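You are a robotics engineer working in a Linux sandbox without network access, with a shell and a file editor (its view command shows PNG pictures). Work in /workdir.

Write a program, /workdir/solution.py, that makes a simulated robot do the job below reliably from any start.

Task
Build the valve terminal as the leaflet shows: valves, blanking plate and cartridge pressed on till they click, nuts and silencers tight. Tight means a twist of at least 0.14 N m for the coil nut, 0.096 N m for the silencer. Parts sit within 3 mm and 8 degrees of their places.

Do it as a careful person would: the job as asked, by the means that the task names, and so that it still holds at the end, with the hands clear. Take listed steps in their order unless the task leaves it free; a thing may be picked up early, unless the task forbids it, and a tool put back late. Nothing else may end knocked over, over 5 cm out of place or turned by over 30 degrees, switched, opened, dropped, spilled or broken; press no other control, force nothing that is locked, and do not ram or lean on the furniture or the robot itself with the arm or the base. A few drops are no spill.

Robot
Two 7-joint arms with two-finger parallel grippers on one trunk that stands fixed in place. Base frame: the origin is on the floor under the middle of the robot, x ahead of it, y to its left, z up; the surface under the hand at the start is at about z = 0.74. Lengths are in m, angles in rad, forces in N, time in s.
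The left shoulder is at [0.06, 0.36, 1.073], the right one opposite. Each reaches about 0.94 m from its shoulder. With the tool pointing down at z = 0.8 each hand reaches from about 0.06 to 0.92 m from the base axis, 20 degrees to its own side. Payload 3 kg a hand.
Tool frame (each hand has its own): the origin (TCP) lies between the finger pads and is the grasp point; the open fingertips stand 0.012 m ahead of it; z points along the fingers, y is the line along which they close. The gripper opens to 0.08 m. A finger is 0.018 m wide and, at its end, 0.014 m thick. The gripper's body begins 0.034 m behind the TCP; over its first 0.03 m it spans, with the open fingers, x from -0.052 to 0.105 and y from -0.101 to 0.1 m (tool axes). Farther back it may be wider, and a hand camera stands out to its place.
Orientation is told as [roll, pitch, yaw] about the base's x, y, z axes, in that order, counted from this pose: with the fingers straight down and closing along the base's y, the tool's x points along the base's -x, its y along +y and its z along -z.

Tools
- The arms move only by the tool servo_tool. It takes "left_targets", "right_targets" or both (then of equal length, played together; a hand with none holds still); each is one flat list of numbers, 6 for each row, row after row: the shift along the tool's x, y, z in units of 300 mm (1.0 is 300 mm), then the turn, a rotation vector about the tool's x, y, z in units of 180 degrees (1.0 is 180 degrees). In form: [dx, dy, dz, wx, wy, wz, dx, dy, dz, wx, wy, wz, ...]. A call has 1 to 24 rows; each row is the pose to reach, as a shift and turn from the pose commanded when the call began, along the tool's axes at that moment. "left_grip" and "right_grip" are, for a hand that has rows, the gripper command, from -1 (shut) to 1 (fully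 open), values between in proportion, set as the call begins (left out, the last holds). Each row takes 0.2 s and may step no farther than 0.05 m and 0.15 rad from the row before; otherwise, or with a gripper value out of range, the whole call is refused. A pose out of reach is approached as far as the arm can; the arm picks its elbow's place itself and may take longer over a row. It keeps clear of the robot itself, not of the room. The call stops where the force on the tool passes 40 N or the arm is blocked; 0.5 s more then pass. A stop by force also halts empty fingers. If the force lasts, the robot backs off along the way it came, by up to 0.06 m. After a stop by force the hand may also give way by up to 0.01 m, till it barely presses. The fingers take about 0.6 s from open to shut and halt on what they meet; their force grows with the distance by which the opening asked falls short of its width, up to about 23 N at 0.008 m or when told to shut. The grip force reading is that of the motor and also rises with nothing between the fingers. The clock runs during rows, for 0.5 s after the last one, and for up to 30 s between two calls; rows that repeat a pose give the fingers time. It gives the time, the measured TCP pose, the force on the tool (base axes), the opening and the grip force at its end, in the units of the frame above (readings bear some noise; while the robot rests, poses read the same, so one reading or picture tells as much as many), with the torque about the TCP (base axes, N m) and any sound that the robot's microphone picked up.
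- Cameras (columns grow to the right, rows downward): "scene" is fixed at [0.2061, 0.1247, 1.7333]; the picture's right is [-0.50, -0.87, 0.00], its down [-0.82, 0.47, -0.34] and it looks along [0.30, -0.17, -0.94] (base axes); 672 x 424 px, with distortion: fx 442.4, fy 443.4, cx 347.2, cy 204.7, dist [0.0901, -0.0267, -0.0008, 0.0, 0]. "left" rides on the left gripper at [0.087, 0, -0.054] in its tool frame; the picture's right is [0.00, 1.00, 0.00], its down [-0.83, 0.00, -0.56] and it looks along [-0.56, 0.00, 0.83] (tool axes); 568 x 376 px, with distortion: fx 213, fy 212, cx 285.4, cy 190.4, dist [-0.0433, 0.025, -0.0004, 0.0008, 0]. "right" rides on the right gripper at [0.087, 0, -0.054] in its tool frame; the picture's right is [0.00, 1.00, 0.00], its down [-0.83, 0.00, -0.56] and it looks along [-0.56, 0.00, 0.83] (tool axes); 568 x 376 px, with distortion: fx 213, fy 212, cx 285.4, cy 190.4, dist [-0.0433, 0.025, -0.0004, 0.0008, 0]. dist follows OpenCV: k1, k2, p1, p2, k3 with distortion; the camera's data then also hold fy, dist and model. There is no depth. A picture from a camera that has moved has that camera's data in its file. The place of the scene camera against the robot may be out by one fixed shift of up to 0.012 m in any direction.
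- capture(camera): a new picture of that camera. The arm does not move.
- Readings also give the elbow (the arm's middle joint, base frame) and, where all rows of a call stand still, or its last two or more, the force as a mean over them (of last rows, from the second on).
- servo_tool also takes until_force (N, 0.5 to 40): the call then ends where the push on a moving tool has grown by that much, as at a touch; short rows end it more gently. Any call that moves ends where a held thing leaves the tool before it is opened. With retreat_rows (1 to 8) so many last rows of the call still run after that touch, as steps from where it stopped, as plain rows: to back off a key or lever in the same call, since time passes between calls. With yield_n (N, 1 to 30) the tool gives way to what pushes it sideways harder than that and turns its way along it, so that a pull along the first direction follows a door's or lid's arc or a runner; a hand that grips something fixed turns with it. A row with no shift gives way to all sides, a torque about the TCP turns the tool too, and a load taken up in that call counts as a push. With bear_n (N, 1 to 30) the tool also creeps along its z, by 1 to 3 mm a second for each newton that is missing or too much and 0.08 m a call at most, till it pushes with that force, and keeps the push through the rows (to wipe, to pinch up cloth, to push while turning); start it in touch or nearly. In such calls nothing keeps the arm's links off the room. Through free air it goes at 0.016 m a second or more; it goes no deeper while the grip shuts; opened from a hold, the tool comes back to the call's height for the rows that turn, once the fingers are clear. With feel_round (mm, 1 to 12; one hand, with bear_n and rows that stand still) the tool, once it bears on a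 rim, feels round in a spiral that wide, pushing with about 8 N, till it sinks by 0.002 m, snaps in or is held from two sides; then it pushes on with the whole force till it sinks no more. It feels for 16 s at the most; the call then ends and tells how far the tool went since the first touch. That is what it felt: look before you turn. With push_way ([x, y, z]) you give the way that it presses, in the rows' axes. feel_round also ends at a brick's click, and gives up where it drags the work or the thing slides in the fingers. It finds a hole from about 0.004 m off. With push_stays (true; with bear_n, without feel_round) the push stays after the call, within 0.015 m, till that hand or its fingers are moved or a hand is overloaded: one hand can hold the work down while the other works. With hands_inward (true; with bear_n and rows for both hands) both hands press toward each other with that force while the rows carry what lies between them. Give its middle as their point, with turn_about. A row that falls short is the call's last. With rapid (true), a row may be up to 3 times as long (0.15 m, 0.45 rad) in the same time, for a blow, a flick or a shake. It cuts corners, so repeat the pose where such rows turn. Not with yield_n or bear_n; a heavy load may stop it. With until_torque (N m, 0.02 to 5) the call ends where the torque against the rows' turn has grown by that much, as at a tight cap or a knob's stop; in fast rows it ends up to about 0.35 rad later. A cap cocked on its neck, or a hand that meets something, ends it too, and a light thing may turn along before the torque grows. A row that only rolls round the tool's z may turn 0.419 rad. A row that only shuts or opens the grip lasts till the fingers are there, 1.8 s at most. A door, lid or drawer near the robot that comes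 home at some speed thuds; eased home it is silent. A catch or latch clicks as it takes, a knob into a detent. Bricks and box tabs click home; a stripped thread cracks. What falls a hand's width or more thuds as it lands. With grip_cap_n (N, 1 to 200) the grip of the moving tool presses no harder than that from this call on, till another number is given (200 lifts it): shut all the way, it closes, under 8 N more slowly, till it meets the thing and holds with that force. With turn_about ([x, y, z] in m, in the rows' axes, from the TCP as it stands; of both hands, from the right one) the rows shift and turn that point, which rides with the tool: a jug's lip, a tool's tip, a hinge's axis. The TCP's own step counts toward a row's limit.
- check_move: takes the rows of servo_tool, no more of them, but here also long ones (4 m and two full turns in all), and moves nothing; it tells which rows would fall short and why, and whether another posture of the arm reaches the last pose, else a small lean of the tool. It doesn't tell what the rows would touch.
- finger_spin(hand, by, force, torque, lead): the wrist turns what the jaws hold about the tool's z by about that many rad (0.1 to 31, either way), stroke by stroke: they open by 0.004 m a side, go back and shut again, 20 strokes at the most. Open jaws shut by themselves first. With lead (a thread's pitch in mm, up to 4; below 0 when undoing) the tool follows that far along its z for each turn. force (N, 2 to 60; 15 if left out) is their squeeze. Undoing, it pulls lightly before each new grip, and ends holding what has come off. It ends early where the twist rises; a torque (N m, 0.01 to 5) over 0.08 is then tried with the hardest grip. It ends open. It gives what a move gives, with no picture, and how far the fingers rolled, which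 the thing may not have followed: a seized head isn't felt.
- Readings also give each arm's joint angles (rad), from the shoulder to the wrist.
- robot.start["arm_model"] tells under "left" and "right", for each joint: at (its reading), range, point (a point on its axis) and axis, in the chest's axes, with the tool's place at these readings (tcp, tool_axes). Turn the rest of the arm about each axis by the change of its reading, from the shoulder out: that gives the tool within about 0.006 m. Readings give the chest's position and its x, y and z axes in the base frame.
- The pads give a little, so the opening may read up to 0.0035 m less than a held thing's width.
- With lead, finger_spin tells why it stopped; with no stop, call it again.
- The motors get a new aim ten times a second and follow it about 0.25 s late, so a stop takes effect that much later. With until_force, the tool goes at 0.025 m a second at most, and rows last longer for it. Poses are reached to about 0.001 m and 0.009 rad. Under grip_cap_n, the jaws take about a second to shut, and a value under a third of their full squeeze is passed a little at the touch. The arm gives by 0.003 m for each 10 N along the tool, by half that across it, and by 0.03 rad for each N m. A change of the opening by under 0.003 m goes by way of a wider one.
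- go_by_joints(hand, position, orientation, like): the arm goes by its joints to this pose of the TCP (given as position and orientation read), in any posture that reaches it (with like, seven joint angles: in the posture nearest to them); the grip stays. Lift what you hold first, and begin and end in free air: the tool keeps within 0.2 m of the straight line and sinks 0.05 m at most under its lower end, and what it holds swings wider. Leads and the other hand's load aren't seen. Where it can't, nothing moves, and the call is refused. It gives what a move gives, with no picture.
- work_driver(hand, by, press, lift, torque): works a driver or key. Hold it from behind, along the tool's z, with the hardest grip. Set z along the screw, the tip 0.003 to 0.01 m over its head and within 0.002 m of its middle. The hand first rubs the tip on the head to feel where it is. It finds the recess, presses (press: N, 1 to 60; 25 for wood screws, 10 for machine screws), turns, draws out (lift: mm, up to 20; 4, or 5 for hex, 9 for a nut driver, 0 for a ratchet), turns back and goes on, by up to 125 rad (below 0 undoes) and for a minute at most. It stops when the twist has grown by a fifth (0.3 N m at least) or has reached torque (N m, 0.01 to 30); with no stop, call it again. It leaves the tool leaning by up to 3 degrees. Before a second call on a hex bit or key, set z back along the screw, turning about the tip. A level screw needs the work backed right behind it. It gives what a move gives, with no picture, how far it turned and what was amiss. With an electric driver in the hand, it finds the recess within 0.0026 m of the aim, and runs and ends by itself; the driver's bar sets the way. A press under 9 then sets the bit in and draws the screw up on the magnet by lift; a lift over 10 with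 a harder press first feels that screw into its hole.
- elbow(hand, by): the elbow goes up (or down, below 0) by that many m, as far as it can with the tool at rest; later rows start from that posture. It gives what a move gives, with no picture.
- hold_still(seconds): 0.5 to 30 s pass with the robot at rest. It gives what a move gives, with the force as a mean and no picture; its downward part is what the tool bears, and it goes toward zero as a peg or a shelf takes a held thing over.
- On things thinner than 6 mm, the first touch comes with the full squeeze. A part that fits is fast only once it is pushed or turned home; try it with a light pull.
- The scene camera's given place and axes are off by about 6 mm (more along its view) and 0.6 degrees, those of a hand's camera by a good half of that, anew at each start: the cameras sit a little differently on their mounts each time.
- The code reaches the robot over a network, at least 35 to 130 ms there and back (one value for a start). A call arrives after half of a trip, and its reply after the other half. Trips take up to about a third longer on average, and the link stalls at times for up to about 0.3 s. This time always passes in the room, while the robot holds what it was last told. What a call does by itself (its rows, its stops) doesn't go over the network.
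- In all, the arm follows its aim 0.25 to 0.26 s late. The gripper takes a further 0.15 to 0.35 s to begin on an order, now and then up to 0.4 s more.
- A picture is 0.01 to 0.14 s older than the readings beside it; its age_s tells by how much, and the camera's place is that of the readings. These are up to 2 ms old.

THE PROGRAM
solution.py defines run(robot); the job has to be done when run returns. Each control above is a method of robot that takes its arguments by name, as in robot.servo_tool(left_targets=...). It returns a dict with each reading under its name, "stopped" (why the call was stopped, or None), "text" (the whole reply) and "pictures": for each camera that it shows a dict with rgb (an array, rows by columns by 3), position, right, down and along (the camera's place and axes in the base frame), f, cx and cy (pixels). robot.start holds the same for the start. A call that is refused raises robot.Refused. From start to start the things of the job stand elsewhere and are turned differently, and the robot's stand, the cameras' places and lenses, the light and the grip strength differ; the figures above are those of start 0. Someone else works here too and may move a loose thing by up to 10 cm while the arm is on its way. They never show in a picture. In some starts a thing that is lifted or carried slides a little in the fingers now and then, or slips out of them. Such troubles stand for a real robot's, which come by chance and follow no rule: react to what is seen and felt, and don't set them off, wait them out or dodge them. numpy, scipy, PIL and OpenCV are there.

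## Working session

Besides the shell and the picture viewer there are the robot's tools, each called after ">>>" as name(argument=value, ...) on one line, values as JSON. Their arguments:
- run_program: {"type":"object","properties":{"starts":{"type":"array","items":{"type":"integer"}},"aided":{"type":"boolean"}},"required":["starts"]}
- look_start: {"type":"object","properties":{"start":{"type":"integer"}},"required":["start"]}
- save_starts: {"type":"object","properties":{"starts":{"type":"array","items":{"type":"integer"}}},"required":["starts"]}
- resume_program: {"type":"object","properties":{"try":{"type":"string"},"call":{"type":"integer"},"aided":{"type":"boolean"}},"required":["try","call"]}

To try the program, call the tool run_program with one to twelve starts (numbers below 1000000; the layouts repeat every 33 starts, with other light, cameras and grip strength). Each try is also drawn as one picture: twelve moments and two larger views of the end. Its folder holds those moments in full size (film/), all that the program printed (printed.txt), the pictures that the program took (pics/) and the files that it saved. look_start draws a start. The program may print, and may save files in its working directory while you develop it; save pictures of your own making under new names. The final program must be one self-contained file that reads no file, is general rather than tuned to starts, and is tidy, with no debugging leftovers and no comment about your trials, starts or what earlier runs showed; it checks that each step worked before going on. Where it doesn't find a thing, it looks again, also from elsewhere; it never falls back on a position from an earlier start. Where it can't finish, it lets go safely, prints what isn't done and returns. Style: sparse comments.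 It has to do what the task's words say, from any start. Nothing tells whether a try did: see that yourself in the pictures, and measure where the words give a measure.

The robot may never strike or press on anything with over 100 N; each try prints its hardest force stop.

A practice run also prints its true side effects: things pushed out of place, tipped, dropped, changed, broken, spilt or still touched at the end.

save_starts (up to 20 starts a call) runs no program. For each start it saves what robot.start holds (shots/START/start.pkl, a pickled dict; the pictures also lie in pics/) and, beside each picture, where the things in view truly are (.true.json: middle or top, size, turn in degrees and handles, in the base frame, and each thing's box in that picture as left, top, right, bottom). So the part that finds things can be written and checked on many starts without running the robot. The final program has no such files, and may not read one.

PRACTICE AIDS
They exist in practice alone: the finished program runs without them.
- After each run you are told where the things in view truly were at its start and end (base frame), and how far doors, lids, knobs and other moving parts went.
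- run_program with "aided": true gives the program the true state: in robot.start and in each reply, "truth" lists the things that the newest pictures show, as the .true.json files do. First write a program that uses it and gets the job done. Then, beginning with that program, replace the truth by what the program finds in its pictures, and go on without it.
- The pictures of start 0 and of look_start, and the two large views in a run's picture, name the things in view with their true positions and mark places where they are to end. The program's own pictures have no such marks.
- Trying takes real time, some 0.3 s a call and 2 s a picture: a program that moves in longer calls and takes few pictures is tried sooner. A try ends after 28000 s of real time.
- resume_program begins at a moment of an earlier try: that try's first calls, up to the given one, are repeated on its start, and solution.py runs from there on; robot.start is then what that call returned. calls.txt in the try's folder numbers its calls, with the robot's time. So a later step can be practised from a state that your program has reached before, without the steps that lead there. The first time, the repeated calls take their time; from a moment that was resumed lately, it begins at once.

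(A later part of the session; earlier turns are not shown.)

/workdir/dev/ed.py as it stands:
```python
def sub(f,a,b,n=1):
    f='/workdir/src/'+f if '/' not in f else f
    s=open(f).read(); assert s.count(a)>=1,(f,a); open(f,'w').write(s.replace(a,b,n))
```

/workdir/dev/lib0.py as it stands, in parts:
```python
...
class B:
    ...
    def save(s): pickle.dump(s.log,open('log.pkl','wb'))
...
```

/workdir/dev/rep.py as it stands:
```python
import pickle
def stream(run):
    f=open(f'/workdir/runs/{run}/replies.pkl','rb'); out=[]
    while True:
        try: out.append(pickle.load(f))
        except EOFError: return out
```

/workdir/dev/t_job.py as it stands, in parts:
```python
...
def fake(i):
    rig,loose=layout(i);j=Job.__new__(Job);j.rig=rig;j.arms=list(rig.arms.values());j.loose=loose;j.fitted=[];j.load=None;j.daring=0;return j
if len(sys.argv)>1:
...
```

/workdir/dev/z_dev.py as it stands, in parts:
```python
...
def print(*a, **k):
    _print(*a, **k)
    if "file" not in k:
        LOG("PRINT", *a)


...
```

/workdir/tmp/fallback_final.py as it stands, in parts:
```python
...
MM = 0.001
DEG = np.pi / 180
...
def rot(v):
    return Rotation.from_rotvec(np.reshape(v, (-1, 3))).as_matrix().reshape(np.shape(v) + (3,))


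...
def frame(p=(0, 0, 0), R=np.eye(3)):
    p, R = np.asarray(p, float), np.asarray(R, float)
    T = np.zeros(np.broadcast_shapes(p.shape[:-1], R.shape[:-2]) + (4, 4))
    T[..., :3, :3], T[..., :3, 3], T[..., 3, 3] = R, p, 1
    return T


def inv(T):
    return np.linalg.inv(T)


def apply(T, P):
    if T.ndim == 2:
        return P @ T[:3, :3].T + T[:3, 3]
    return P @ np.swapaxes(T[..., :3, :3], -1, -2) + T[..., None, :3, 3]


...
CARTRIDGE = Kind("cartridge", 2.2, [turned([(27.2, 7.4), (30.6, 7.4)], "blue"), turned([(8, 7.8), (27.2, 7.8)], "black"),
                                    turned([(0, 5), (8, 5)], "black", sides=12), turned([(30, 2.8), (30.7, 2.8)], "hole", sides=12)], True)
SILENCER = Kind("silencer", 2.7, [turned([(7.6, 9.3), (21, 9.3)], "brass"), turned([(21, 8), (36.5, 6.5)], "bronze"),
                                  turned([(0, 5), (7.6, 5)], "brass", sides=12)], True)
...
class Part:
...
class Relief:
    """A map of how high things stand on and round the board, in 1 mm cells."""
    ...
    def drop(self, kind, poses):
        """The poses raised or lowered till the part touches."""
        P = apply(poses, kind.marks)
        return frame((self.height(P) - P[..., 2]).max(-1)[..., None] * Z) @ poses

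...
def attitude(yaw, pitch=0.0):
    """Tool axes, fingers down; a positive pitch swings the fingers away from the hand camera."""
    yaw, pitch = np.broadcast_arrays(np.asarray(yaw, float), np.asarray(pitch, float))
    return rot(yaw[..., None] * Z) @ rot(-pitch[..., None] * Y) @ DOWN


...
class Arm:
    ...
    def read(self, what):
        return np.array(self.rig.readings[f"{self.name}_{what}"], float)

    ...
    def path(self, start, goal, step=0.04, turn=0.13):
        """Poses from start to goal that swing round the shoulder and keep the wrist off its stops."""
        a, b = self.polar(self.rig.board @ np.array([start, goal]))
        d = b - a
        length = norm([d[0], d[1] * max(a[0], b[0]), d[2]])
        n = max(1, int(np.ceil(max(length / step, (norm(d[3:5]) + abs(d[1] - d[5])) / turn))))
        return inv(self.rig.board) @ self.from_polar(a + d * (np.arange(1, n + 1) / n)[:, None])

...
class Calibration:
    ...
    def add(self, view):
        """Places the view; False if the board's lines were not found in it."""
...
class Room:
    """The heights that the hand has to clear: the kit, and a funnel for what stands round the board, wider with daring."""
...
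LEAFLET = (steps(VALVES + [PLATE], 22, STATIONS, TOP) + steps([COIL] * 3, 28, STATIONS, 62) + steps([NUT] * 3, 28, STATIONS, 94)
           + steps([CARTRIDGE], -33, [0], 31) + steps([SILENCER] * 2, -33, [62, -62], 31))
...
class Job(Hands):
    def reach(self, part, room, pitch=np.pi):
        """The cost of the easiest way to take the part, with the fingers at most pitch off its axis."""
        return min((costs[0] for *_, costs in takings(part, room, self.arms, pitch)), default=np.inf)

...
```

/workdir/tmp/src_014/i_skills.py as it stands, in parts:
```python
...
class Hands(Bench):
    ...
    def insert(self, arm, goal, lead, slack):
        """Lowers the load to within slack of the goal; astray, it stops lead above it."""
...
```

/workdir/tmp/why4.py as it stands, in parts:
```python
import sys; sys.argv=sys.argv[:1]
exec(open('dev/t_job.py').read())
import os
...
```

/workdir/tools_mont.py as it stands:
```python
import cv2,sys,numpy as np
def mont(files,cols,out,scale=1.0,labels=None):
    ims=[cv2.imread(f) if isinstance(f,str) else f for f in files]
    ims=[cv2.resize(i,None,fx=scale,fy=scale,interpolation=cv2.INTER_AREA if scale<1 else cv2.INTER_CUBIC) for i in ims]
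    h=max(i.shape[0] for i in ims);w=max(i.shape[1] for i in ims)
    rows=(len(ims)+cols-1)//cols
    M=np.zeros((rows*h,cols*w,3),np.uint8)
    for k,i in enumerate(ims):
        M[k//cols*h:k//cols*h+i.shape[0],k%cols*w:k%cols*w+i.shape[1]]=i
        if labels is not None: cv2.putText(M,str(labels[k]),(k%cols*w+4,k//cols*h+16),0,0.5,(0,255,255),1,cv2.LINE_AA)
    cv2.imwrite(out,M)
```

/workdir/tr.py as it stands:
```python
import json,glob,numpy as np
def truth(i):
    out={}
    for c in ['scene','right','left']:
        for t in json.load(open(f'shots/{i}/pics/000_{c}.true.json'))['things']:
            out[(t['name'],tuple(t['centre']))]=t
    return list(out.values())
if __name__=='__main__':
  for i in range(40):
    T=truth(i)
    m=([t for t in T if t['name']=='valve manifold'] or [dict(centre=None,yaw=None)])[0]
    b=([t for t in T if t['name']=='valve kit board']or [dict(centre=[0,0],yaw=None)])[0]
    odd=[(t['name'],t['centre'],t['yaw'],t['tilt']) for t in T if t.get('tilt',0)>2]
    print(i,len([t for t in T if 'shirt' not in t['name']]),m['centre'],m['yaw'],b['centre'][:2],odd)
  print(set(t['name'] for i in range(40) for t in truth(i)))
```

```bash
cd /workdir; python3 -c "
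from PIL import Image
import glob
a=[Image.open(sorted(glob.glob('runs/%s/film/*.png'%r))[-1]) for r in ('032_start2035','035_start2030','035_start2032')]
print([x.size for x in a])
W=sum(x.size[0] for x in a);im=Image.new('RGB',(W,a[0].size[1]));o=0
for x in a: im.paste(x,(o,0));o+=x.size[0]
im.save('tmp/ends.png')"; grep -n "plan\|doubt" runs/035_start2030/log.txt | head -20 | cut -c1-200; cat dev/leaf.py | head -40
```

```text
[(640, 400), (640, 400), (640, 400)]
3:  22   32.0 plan silencer 0.31 0 right 1.50 [115.32  23.19  14.3 ] 0.00 7.50 [-125.   60.    0.]
4:  24   52.1 doubt silencer -0.00 0.59
5:  31   59.9 plan red valve None 0 right 1.12 [116.62 100.01  11.8 ] 0.00 0.00 [22. 75. 38.]
17:  53  100.8 plan yellow valve None 0 right 0.56 [-161.97  188.25   11.8 ] 0.00 0.00 [22. 25. 38.]
23:  69  125.3 plan green valve None 0 right 0.60 [-192.82  247.05   11.8 ] 0.00 0.00 [ 22. -25.  38.]
29:  84  148.4 plan blanking plate 2.73 0 left 1.66 [ 50.21 214.02   7.8 ] 0.00 7.50 [-85. 190.   0.]
34:  95  172.8 plan blanking plate None 0 right 3.03 [-87.1  189.16   7.88] 0.00 7.50 [ 22. -75.  38.]
40: 111  206.2 plan blanking plate None 0 right 3.43 [-84.67 184.66   7.8 ] 0.00 7.50 [ 22. -75.  38.]
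47: 126  236.8 plan coil None 0 right 0.82 [-137.23 -230.21   15.8 ] 0.00 0.00 [28. 75. 62.]
55: 143  267.5 plan coil None 0 right 1.41 [-221.59  -68.06    7.8 ] 0.00 0.00 [28. 25. 62.]
63: 161  297.4 plan coil None 0 right 1.40 [-189.66    4.66   15.8 ] 0.00 0.00 [ 28. -25.  62.]
68: 173  317.8 plan coil nut None 0 right -0.08 [-130.86 -174.01    6.  ] 0.00 0.00 [28. 75. 94.]
136: 309  526.9 plan coil nut None 0 right -0.12 [-141.91  -86.02    6.  ] 0.00 0.00 [28. 25. 94.]
193: 438  729.4 plan coil nut None 0 right 1.47 [-213.65  145.04   -2.  ] 0.00 0.00 [ 28. -25.  94.]
255: 555  919.2 plan cartridge None 0 right 0.88 [ -42.94 -168.     28.9 ] 0.00 7.50 [-33.   0.  31.]
266: 577  945.8 plan silencer None 0 right 0.93 [  84.77 -192.03   14.3 ] 0.00 0.00 [-33.  62.  31.]
import pickle,numpy as np,cv2,sys
sys.path.insert(0,'.')
from tr import truth
from tools_mont import mont
def proj(c,P):
    Rc=np.array([c['right'],c['down'],c['along']]);q=(P-c['position'])@Rc.T
    x=q[...,0]/q[...,2];y=q[...,1]/q[...,2];r=x*x+y*y;k1,k2,p1,p2,k3=c['dist']
    d=1+k1*r+k2*r*r
    return np.stack([c['f']*(x*d+2*p1*x*y+p2*(r+2*x*x))+c['cx'],c['fy']*(y*d+p1*(r+2*y*y)+2*p2*x*y)+c['cy']],-1)
out=[]
man={}
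for i in range(40):
    T=truth(i)
    for t in T:
        if t['name']=='valve manifold': man[i%33]=np.array(t['centre'])
        if t['name']=='wash basket': man.setdefault(i%33,np.array(t['centre'])-[0.03,0.475,0])
        if t['name']=='folded lab shirt' and t['centre'][2]>0.76: man.setdefault(i%33,np.array(t['centre'])-[-0.036,-0.454,0])
pickle.dump(man,open('dev/man.pkl','wb'))
for i in range(33):
    s=pickle.load(open(f'shots/{i}/start.pkl','rb'))
    c0=man[i]+[0.266,0.014,0];c0[2]=0.873
    a=np.radians(63);u=np.array([np.cos(a),0,np.sin(a)])
    V,Y=np.meshgrid(np.linspace(0.12,-0.16,224),np.linspace(0.21,-0.21,336),indexing='ij')
    P=c0+V[...,None]*u+Y[...,None]*np.array([0,1,0])
    h='right' if i%1==0 else 'left'
    best=None
    for h in('right','left','scene'):
        c=s['pictures'][h];m=proj(c,P).astype(np.float32)
        im=cv2.remap(c['rgb'][...,::-1].copy(),m[...,0],m[...,1],cv2.INTER_CUBIC)
        sc=cv2.Laplacian(cv2.GaussianBlur(im,(0,0),1.2),cv2.CV_32F).__abs__().clip(0,10).mean()
        if best is None or sc>best[0]: best=(sc,im)
    out.append(best[1])
mont(out,6,'tmp/m.png',1,range(33))
```

View /workdir/tmp/ends.png

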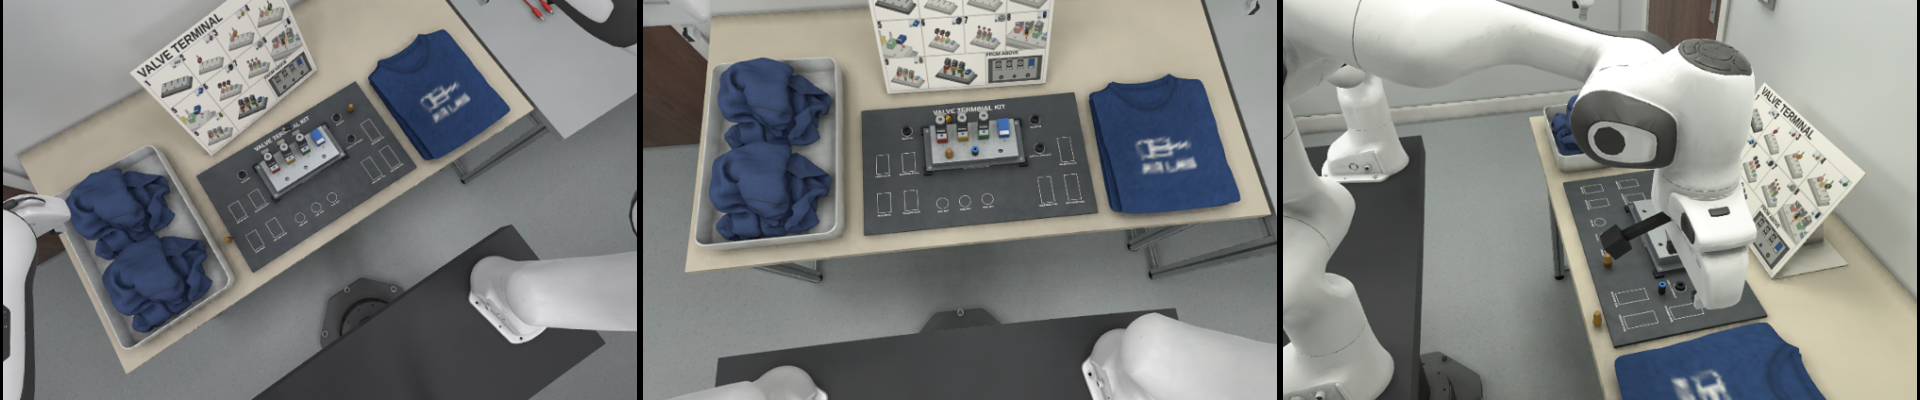

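```bash
cd /workdir; python3 -c "
import pickle,numpy as np,sys
sys.path.insert(0,'.')
from tr import truth
man=pickle.load(open('dev/man.pkl','rb'))
names=set()
for i in range(40):
    for t in truth(i):
        names.add(t['name'])
        if 'leaf' in t['name'] or 'stand' in t['name']: print(i,t['name'],((np.array(t['centre'])-man[i%33])*1000).round(),t.get('size'),t.get('yaw'),t.get('tilt'))
print(names)
print(np.array([man[i][:2] for i in range(33)]).round(3).tolist())
"; cat dev/load.py; cat dev/z_dev.py; cat dev/strip.py
```

```text
37 valve kit leaflet [266.  14. 103.] [0.42, 0.193, 0.265] -90.0 0
{'folded lab shirt', 'solenoid coil', 'red valve', 'valve kit board', 'coil nut', 'lab shirt', 'supply cartridge', 'wash basket', 'silencer', 'valve kit leaflet', 'valve manifold', 'blanking plate', 'green valve', 'yellow valve'}
[[0.641, 0.01], [0.741, 0.01], [0.541, -0.09], [0.691, -0.04], [0.491, -0.04], [0.741, -0.09], [0.691, 0.01], [0.591, -0.09], [0.791, 0.01], [0.741, 0.01], [0.641, 0.06], [0.691, -0.14], [0.641, 0.01], [0.641, 0.01], [0.691, 0.06], [0.591, -0.09], [0.641, -0.14], [0.591, -0.09], [0.691, -0.09], [0.741, -0.14], [0.691, -0.09], [0.741, 0.01], [0.641, -0.09], [0.641, -0.04], [0.691, -0.09], [0.691, 0.01], [0.691, -0.04], [0.591, -0.09], [0.641, 0.01], [0.591, -0.04], [0.741, 0.01], [0.691, 0.01], [0.591, -0.14]]
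import glob,pickle,time,sys
sys.path.insert(0,'/workdir')
from tools_mont import mont
exec(compile(''.join(open(f).read() for f in sorted(glob.glob('/workdir/src/*.py'))),'/workdir/tmp/all.py','exec'))
open('/workdir/tmp/all.py','w').write(''.join(open(f).read() for f in sorted(glob.glob('/workdir/src/*.py'))))
np.set_printoptions(precision=3,suppress=True,linewidth=200)
man=pickle.load(open('/workdir/dev/man.pkl','rb'))
def start_views(st): return [View(st['pictures'][n],n,None if n=='scene' else 0.08) for n in st['pictures']]
def calibrated(i,upto=None):
    d=pickle.load(open(f'/workdir/data/{i}.pkl','rb'))
    V0=start_views(d['start']);c=Calibration(find_board(V0));V0=[v for v in V0 if v.name!='scene']
    V=[View(l['pic'],l['cam'],l['width']) for l in d['log'][:upto]]
    for v in V0+V: c.add(v)
    for v in V0+V: c.place(v)
    return d,c,V,V0
def draw(v,P,img,col=(0,255,0),sc=1,off=(0,0)):
    for u in (v.project(P)-off+0.5)*sc-0.5: cv2.circle(img,tuple(np.round(u*8).astype(int).tolist()),6,col,-1,cv2.LINE_AA,3)
KIND={'solenoid coil':'coil','supply cartridge':'cartridge'}
KINDS={k.name:k for k in STOCK};SHAPES={k.name:k.shape for k in STOCK}
def truth_parts(d):
    out=[]
    for t in d['things']:
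        k=KIND.get(t['name'],t['name'])
        if k in SHAPES: out.append((k,np.array(t['centre'])-[*d['M'][:2],0.748],(t['yaw']+90)*DEG,t['tilt']))
    return out
def truth_pose(k,c,yaw):
    R=rot(yaw*Z);return frame(c-R@SHAPES[k].middle,R)
def ol(sh):
    def f(eye):
        P,T=sh.outline(eye);return P,T,np.zeros(len(P),bool)
    return f
def crop(v,sh,T,sc=5,half=36,pts=True,size=None):
    c=v.project(apply(T,sh.middle));
    if size: 
        half=max(8,sh.radius*1.15*v.K[0,0]/((apply(T,sh.middle)-v.eye)@v.pose[:3,2]));sc=size/2/half
    off=c-half;A=np.array([[sc,0,-(off[0]-0.5)*sc-0.5],[0,sc,-(off[1]-0.5)*sc-0.5]])
    n=size or int(2*half*sc)
    img=cv2.warpAffine(v.rgb[...,::-1],A,(n,n),flags=cv2.INTER_CUBIC)
    if pts: draw(v,apply(T,sh.outline(apply(inv(T),v.eye))[0]),img,(255,0,255),sc,off)
    return img
def mkview(dd):
    v=View.__new__(View);v.__dict__.update(dd);return v
def cached(i):
    d=pickle.load(open(f'/workdir/data/c{i}.pkl','rb'));d['views']=[mkview(v) for v in d['views']];d['starts']=[mkview(v) for v in d['starts']];return d
SETS=(0,1,3,4,5,6,7,8,19)


import pickle, time, traceback
_log = open("log.txt", "w")
_stream = open("replies.pkl", "wb")
_state = dict(t=0, n=0)


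def LOG(*a):
    with np.printoptions(precision=2, suppress=True, linewidth=200):
        print("%4d %6.1f" % (_state["n"], _state["t"]), *["%.2f" % x if isinstance(x, float) else x for x in a], file=_log, flush=True)


def TRUTH(T, kind):
    names = {"coil": "solenoid coil", "cartridge": "supply cartridge"}
    c = apply(T, kind.shape.middle)
    things = [t for t in _state.get("truth") or [] if t["name"] == names.get(kind.name, kind.name)]
    t = min(things, key=lambda t: norm(np.array(t["centre"]) - c), default=None)
    return t and "true-believed %s yaw %.0f/%.0f tilt %s/%.0f" % (np.round((np.array(t["centre"]) - c) * 1000, 1), t["yaw"] + 90, np.arctan2(T[1, 0], T[0, 0]) / DEG, t["tilt"], tilt_of(T) / DEG)


def YAW(arm):
    p = arm.read("position")
    things = [t for t in _state.get("truth") or [] if t["name"] in ("coil nut", "silencer")]
    t = min(things, key=lambda t: norm(np.array(t["centre"]) - p), default=None)
    return t and "yaw %.0f" % t["yaw"]


class Recorder:
    def __init__(self, robot):
        self.robot, self.start, self.Refused = robot, robot.start, robot.Refused
        pickle.dump(dict(robot.start), _stream)

    def __getattr__(self, name):
        def call(**k):
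            _state["n"] += 1
            try:
                r = getattr(self.robot, name)(**k)
            except self.Refused as e:
                pickle.dump((name, k, str(e)), _stream)
                LOG("REFUSED", name, e)
                raise
            _state["t"] = r.get("time_s", _state["t"])
            _state["truth"] = r.get("truth")
            lean = dict(r, pictures={c: dict(p, rgb=None) for c, p in r.get("pictures", {}).items()})
            pickle.dump((name, k, lean), _stream)
            _stream.flush()
            if r["stopped"] and "as was asked" not in r["stopped"] and "torque grew" not in r["stopped"]:
                LOG("STOP", r["stopped"][:160])
            for line in r["text"].splitlines():
                if line.startswith("heard"):
                    LOG(line)
            return r
        return call


_run, _print = run, print


def print(*a, **k):
    _print(*a, **k)
    if "file" not in k:
        LOG("PRINT", *a)


def run(robot):
    try:
        _run(Recorder(robot))
    except Exception:
        LOG(traceback.format_exc())
        print("CRASH", traceback.format_exc()[-600:])
    print("sim %.0f s, cpu %.0f s, %d calls" % (_state["t"], time.process_time(), _state["n"]))
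import ast, glob
text = "".join(open(f).read() for f in sorted(glob.glob("src/*.py")))
lines = text.split("\n")
drop = set()
for node in ast.walk(ast.parse(text)):
    if isinstance(node, ast.Expr) and isinstance(node.value, ast.Call) and getattr(node.value.func, "id", "") == "LOG":
        drop |= set(range(node.lineno - 1, node.end_lineno))
text = "\n".join(l for i, l in enumerate(lines) if i not in drop)
text = text.replace("stopped = self.play(arm, [arm.pose] * 2, bear_n", "self.play(arm, [arm.pose] * 2, bear_n")
ast.parse(text)
for word in ("LOG", "TRUTH", "YAW(", "truth", "open("):
    assert word not in text, word
open("solution.py", "w").write(text)
```

```bash
cd /workdir; python3 - <<'E'
exec(open('dev/ed.py').read())
sub('dev/t_job.py','j.daring=0;return j','j.daring=0;j.gone=[];j.rng=np.random.default_rng(0);return j')
E
(OMP_NUM_THREADS=1 python3 dev/t_job.py "range(0,33,2)" > tmp/tj_a.txt 2>&1 &) ; OMP_NUM_THREADS=1 python3 dev/t_job.py "range(1,33,2)" > tmp/tj_b.txt 2>&1; sleep 15; sort -n tmp/tj_a.txt tmp/tj_b.txt | cut -c1-250
```

```text
0 12s bla[18>27 c7.2] coi[15>0 c1.0]
1 20s red[0>0 c1.3] yel[0>0 c2.2] gre[14>0 c2.4] bla[0>0 c1.1] coi[18>0 c1.2] nut[0>14 c6.9]
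2 11s car[0>0 c1.5] bla[0>14 c3.1] coi[14>0 c0.7]
3 7s coi[90>90 c15.3] coi[90>9 c5.8]
4 9s coi[0>0 c3.0] bla[14>0 c1.6]
5 16s coi[0>0 c6.2] yel[15>0 c3.0] gre[0>0 c2.7] coi[0>0 c1.8] coi[0>0 c3.9] nut[0>0 c2.5] sil[0>0 c4.9]
6 14s yel[0>0 c1.2] red[0>0 c1.9] bla[14>0 c1.2] sil[89>89 c21.0] sil[89>8 c8.7]
7 9s coi[0>0 c1.7] yel[90>15 c10.5]
8 15s gre[0>0 c1.7] bla[0>0 c1.2] bla!4.7/15 coi!4.5/15 coi[0>0 c5.7] coi!4.1/15
9 16s bla[0>0 c1.7] gre[0>0 c1.4] coi[16>0 c1.3] coi[25>0 c2.5] coi[0>0 c3.2] nut[0>14 c7.0]
10 10s bla[0>0 c0.8] coi[16>0 c1.0] coi[0>0 c3.7]
11 11s sil[0>0 c2.2] bla[0>0 c1.1] coi[0>0 c3.7]
12 13s nut[0>0 c3.0] yel[15>0 c0.8] bla[0>0 c2.7] sil[0>0 c4.1]
13 19s bla[0>0 c2.6] sil[0>0 c1.0] sil[0>0 c1.7] red[15>0 c1.1] gre[15>0 c1.2] nut[23>27 c8.3]
14 11s nut[0>0 c4.1] yel[18>0 c1.8] bla[0>14 c7.6]
15 11s bla[0>0 c1.2] nut[27>0 c3.2] sil[0>0 c2.6]
16 8s bla[15>0 c1.4] coi[0>0 c5.0]
17 10s sil[0>0 c1.8] bla[0>0 c1.4]
18 10s bla[0>0 c3.5] coi[17>0 c1.3] coi[90>90 c15.2] coi[90>19 c5.1]
19 14s nut[0>14 c6.5] nut[0>0 c3.2] red[20>0 c1.6] bla[0>0 c2.1] coi[0>0 c5.0] nut[32>0 c2.7]
20 9s coi[0>0 c3.3] bla[0>0 c2.0] coi[15>0 c1.1]
21 15s D1 gre[0>0 c3.4] D1 nut[0>0 c5.2] bla[0>14 c9.0] coi[16>0 c1.2]
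22 10s red[15>0 c4.6] bla[0>0 c1.3] sil[0>0 c2.8]
23 15s nut[0>0 c3.7] bla[0>0 c7.0] gre[15>0 c0.9] coi[17>0 c1.4] nut[0>14 c4.6]
24 10s bla[12>0 c1.1] nut[39>13 c3.4]
25 9s sil[0>0 c2.0]
26 11s red[15>0 c3.5] gre[31>0 c1.8] bla[0>0 c2.4]
27 7s 
28 16s car[0>0 c1.6] yel[17>0 c1.1] gre[12>0 c1.0] bla[0>0 c1.5]
29 8s car[0>0 c1.6] bla[15>14 c5.7]
30 7s coi[0>0 c3.3] red[90>7 c4.9] bla[0>0 c1.1]
31 9s sil[0>0 c2.2] bla[0>0 c1.0] coi[15>0 c1.0]
32 12s coi[0>0 c2.0] nut[0>0 c2.0] bla[0>0 c1.7] gre[15>0 c3.3] coi[15>0 c0.8] coi[18>0 c1.9] nut[0>14 c4.5]
```

```bash
cd /workdir; cat > dev/t_dead.py <<'E'
import sys
args=sys.argv[1:];sys.argv=sys.argv[:1]
exec(open('dev/t_job.py').read())
j=fake(int(args[0]));j.loose=[];rel=Relief()
def posed(kind,x,y,yaw,tilt):
    R=rot(yaw*DEG*Z)@rot(tilt*DEG*Y);T=frame(np.array([x,y,0])*MM-R@kind.core,R);T=rel.drop(kind,T)
    return T if apply(T,kind.shape.corners)[:,2].min()<1*MM else None
if __name__=='x':
  for kind,built,yaw,tilt in eval(args[1]):
    j.fitted=LEAFLET[:built];rooms=[Room(j.fitted,d) for d in (0,1)];t=time.time()
    print(kind.name,'built',built,'yaw',yaw,'tilt',tilt)
    for x in list(range(150,60,-10))+[30,0,-30,-70,-80]:
        s=''
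        for y in range(180,-181,-20):
            T=posed(kind,x,y,yaw,tilt)
            if T is None: s+=' ';continue
            p=Part(kind,T);s+='.' if np.isfinite(j.reach(p,rooms[0])) else '1' if np.isfinite(j.reach(p,rooms[1])) else '#'
        print('%4d'%x,s)
    print('%.0fs'%(time.time()-t),flush=True)
E
export OMP_NUM_THREADS=1; python3 dev/t_dead.py 3 "[(CARTRIDGE,0,45,90),(CARTRIDGE,10,45,90),(CARTRIDGE,10,0,0),(SILENCER,10,90,90)]" > tmp/d1.txt 2>&1 & python3 dev/t_dead.py 3 "[(NUT,0,0,0),(NUT,9,0,0),(COIL,6,45,0),(PLATE,3,45,0)]" > tmp/d2.txt 2>&1; wait; paste tmp/d1.txt tmp/d2.txt | expand -t 40
```

```text
cartridge built 0 yaw 45 tilt 90        coil nut built 0 yaw 0 tilt 0
 150 ###################                 150 1111111111111111111
 140 1################11                 140 ...................
 130 11111#########11111                 130 ...................
 120 .1111####1##11111..                 120 .....1111111.......
 110 ..1111###111.......                 110 .....111111........
 100 ......#........1...                 100 .......111.........
  90  ##.#.###......#  .                  90 ...................
  80                   .                  80 . ............... .
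  70                                      70   .  #.......#  1  
  30 ..              ...                  30 ...             ...
   0 ..                .                   0 ...             . .
 -30 ..              # .                 -30 ...             .  
 -70 ... ########### ...                 -70 ...  #.......#  ...
 -80 ...................                 -80 ...................
27s                                     47s
cartridge built 10 yaw 45 tilt 90       coil nut built 9 yaw 0 tilt 0
 150 ###################                 150 1111##########11111
 140 #################11                 140 ...1#########111...
 130 1#############11111                 130 ....########11.....
 120 111##########1111..                 120 ...##########1.....
 110 .11##########11....                 110 ....########11.....
 100 ..11#############..                 100 ....#########......
  90  ###############  .                  90 ....#########......
  80                   .                  80 . 1##########1... .
  70                                      70   1  #########  1  
  30 ..              ...                  30 ...             ...
   0 ..                .                   0 ...             . .
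 -30 ..              # .                 -30 ...             .  
 -70 ... ########### ...                 -70 ...  #.......#  ...
 -80 ...................                 -80 ...................
26s                                     57s
cartridge built 10 yaw 0 tilt 0         coil built 6 yaw 45 tilt 0
 150 ...1#######11......                 150 1111111######111111
 140 ....########11.....                 140 ..11#1#######11....
 130 .....1######.......                 130 ...11########......
 120 ....1#####11.......                 120 ..111########......
 110 ....#######11......                 110 ...1#######11......
 100 ....1#######1......                 100 ...1#######11......
  90 ....1######11......                  90 ...11######11.... .
  80 ....1######11......                  80   . 1#########1 . .
  70 . . #########1. . .                  70                    
  30 ...             ...                  30 .                . 
   0 ...             ...                   0 ..                .
 -30 ...             . .                 -30 ..                 
 -70 ... ........... ...                 -70 ..               ..
 -80 ...................                 -80 ...              ..
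96s                                     21s
silencer built 10 yaw 90 tilt 90        blanking plate built 3 yaw 45 tilt 0
 150 11##############111                 150 ###################
 140 11##############1..                 140 1111111#######11111
 130 ...1#########11....                 130 ...1111#######1....
 120 ...############....                 120 ...111######111....
 110 ....##########1....                 110 ...11######11.11...
 100 ....#########......                 100 ...11#####111......
  90 ....#########......                  90  .#1#1#########.# .
  80 1#1#############1..                  80                   .
  70      #########                       70                    
  30 .#.              .#                  30 .                . 
   0 ...              .#                   0 ..                .
 -30 ...                                 -30 ..                 
 -70 ...  #.......##  ..                 -70 ...              ..
 -80 ...................                 -80 ...              ..
22s                                     8s
```

```bash
cd /workdir; python3 dev/leaf.py; python3 -c "
from PIL import Image
im=Image.open('tmp/m.png');print(im.size);im.resize((im.size[0]*2//3,im.size[1]*2//3)).save('tmp/m2.png')"; grep -h "plan" runs/0[1-3]*/log.txt | awk '{for(i=1;i<=NF;i++) if(($i=="left"||$i=="right")){print $(i-1);break}}' | sort | uniq -c
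```

```text
(2016, 1344)
   2009 0
      1 0.24
      1 0.30
      1 0.32
      2 0.37
      1 0.38
      2 0.40
      1 0.42
      2 0.43
      1 0.46
      1 0.47
      1 0.49
      3 0.50
      2 0.51
      1 0.52
      1 0.53
      3 0.54
      1 0.55
      1 0.56
      2 0.57
      1 0.58
      3 0.61
      1 0.62
      2 0.64
      1 0.67
      2 0.68
      1 0.71
      1 0.72
      1 0.74
      3 0.75
      2 0.79
      1 0.80
      1 0.81
      2 0.82
      2 0.83
      2 0.86
      2 0.87
      2 0.88
      4 0.90
      2 0.91
      2 0.92
      3 0.93
      2 0.98
     19 1
      2 1.00
      1 1.01
      2 1.02
      1 1.03
      1 1.04
      1 1.05
      1 1.06
      1 1.08
      1 1.09
      1 1.16
      3 1.17
      1 1.19
      1 1.20
      2 1.23
      1 1.36
      1 1.39
      1 1.46
      1 1.50
      1 1.51
      1 2
      1 21.92
      1 21.97
      1 22.08
      1 22.09
      1 22.11
      2 22.16
      1 22.20
      1 22.25
      1 22.26
      2 22.27
      1 22.28
      1 22.30
      1 22.31
      1 22.34
      1 22.35
      2 22.36
      4 22.37
      2 22.39
      1 22.43
      1 22.44
      2 22.45
      1 22.46
      5 22.47
      2 22.48
      1 22.49
      2 22.50
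      1 22.53
      2 22.55
      1 22.61
      2 22.62
      1 22.63
      1 22.65
      1 22.66
      1 22.67
      1 22.70
      1 22.73
      1 22.78
      1 22.89
      1 22.90
      1 22.93
      1 22.95
      1 23.08
      1 23.24
```

View /workdir/tmp/m2.png

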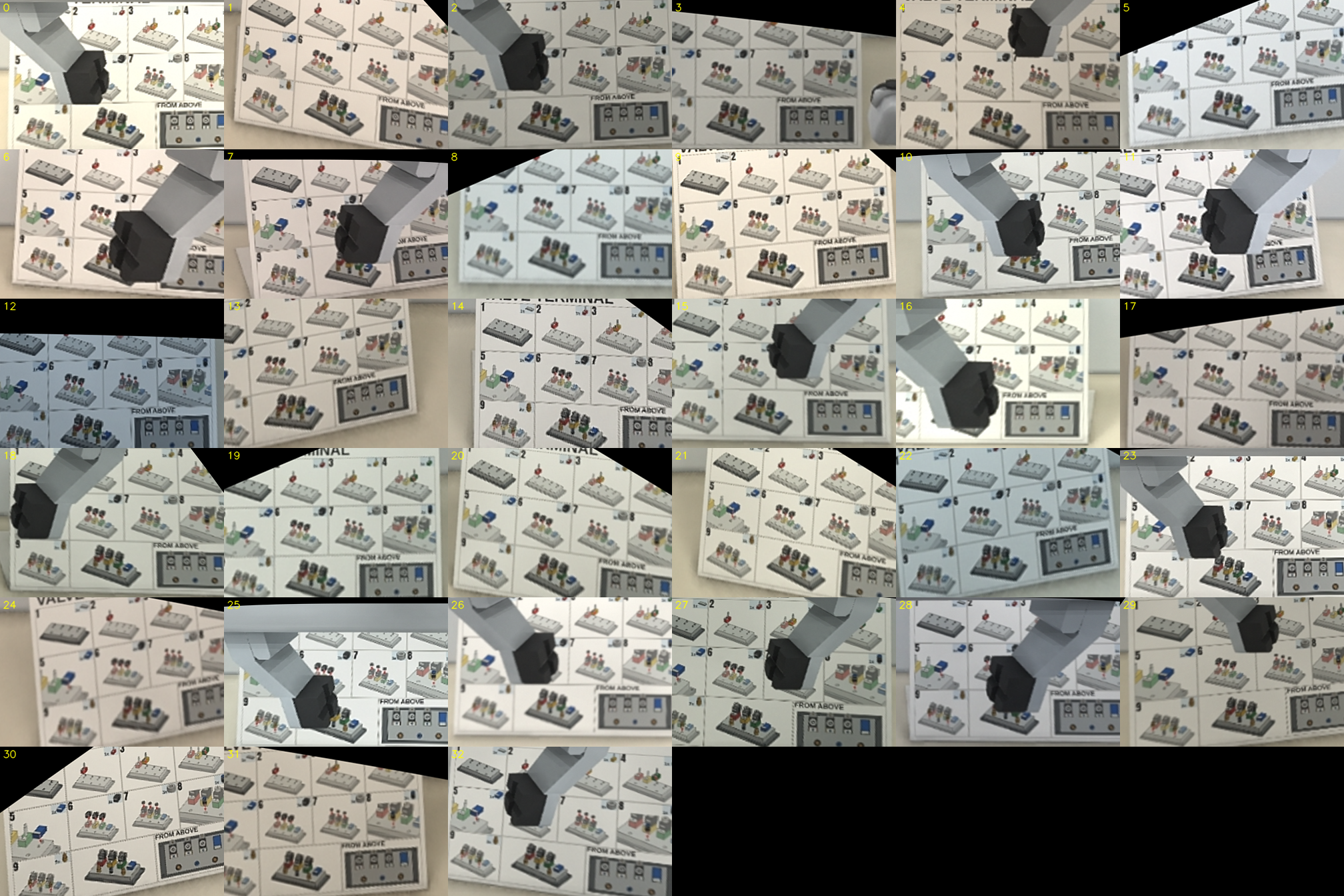

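```bash
cd /workdir; cat dev/t_lying.py | head -40; cat dev/t_stand.py | head -40; cat > tmp/w.py <<'E'
exec(open('dev/load.py').read())
for kind,z in ((CARTRIDGE,17),(CARTRIDGE,16),(CARTRIDGE,18),(SILENCER,18),(SILENCER,17),(SILENCER,19)):
    for a in (25,30,45,50,55,60):
        R=rot(a*DEG*X)@attitude(0,90*DEG);P=apply(inv(frame([0,0,z*MM],R)),kind.points);P=P[abs(P[:,0])<9*MM]
        print(kind.name,z,a,(P[:,1].min()/MM).round(1),(P[:,1].max()/MM).round(1))
st=pickle.load(open('shots/0/start.pkl','rb'));print(st['arm_model']['left']['range'])
E
python3 tmp/w.py
```

```text
import re,sys
exec(open('/workdir/dev/rep.py').read())
for run in ('016_start13','021_start26','021_start5'):
    S=stream(run)
    print('==',run)
    for l in open(f'/workdir/runs/{run}/log.txt'):
        if re.search(r'plan silencer|load silencer|doubt silencer|PRINT| down ',l):
            n=int(l.split()[0]); extra=''
            if 'plan' in l:
                for x in S[n+1:n+6]:
                    if x[0]=='capture':
                        extra=[(t['centre'],t['tilt'],t['yaw']) for t in x[2]['truth'] if t['name']=='silencer']; break
            print(l.strip()[:170],extra)


def _run(robot):
    job = Job(robot)
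    for step in LEAFLET[:7]:
        job.persist(step)
    rng = np.random.default_rng(int(abs(robot.start["left_position"][0]) * 1e4))
    results = []

    def truth(kind, near):
        names = {"cartridge": "supply cartridge"}
        ts = [t for t in _state.get("truth") or [] if t["name"] == names.get(kind.name, kind.name)]
        t = min(ts, key=lambda t: norm(np.array(t["centre"]) - apply(job.rig.board, near)), default=None)
        return t and t["tilt"]

    def closest(kind, spot):
        return min((p for p in job.loose if p.kind is kind), key=lambda p: norm(p.centre - spot))

    for kind in (SILENCER, CARTRIDGE, SILENCER, CARTRIDGE, SILENCER):
        step = next(s for s in LEAFLET if s.kind is kind)
        spot, trace = np.array([-0.12, 0, 0]), []
        try:
            laid = 0
            for _ in range(5):
                part = closest(kind, spot)
                room = job.room(part)
                plans = [p for p in plan_lay(part, clearings(room, (part.centre,)), room, job.arms) ]
                plans = [p for p in plans if p.cost < plans[0].cost + 1.2]
                if not plans:
                    break
                plan = plans[rng.integers(len(plans))]
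                if job.take(plan):
                    job.put_down(plan)
                    spot, laid = job.loose[-1].centre, laid + 1
                if laid == 1:
                    break
        except Mishap as m:
            LOG("laying", m)
            job.recover(kind)
        for n in range(7):
cartridge 17 25 -10.8 12.1
cartridge 17 30 -11.2 13.2
cartridge 17 45 -15.5 14.8
cartridge 17 50 -16.2 15.2
cartridge 17 55 -16.8 15.4
cartridge 17 60 -17.2 15.5
cartridge 16 25 -10.4 11.8
cartridge 16 30 -10.8 13.7
cartridge 16 45 -14.8 15.5
cartridge 16 50 -15.4 15.9
cartridge 16 55 -15.9 16.2
cartridge 16 60 -16.3 16.3
cartridge 18 25 -11.3 12.0
cartridge 18 30 -11.7 12.7
cartridge 18 45 -15.5 14.1
cartridge 18 50 -17.0 14.4
cartridge 18 55 -17.6 14.5
cartridge 18 60 -18.1 14.6
silencer 18 25 -12.8 11.8
silencer 18 30 -13.2 12.8
silencer 18 45 -15.6 17.7
silencer 18 50 -17.0 18.3
silencer 18 55 -17.6 18.9
silencer 18 60 -18.1 19.3
silencer 17 25 -12.4 11.8
silencer 17 30 -12.7 13.0
silencer 17 45 -15.5 17.7
silencer 17 50 -16.2 19.1
silencer 17 55 -16.8 19.7
silencer 17 60 -17.2 20.1
silencer 19 25 -13.2 11.6
silencer 19 30 -13.7 12.7
silencer 19 45 -15.2 17.0
silencer 19 50 -17.7 17.6
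silencer 19 55 -18.4 18.0
silencer 19 60 -18.9 18.4
[[-2.86234, 2.86234], [-1.72788, 1.72788], [-2.86234, 2.86234], [0.10472, 3.03687], [-2.86234, 2.86234], [-0.57596, 3.12414], [-3.64774, 2.07694]]
```

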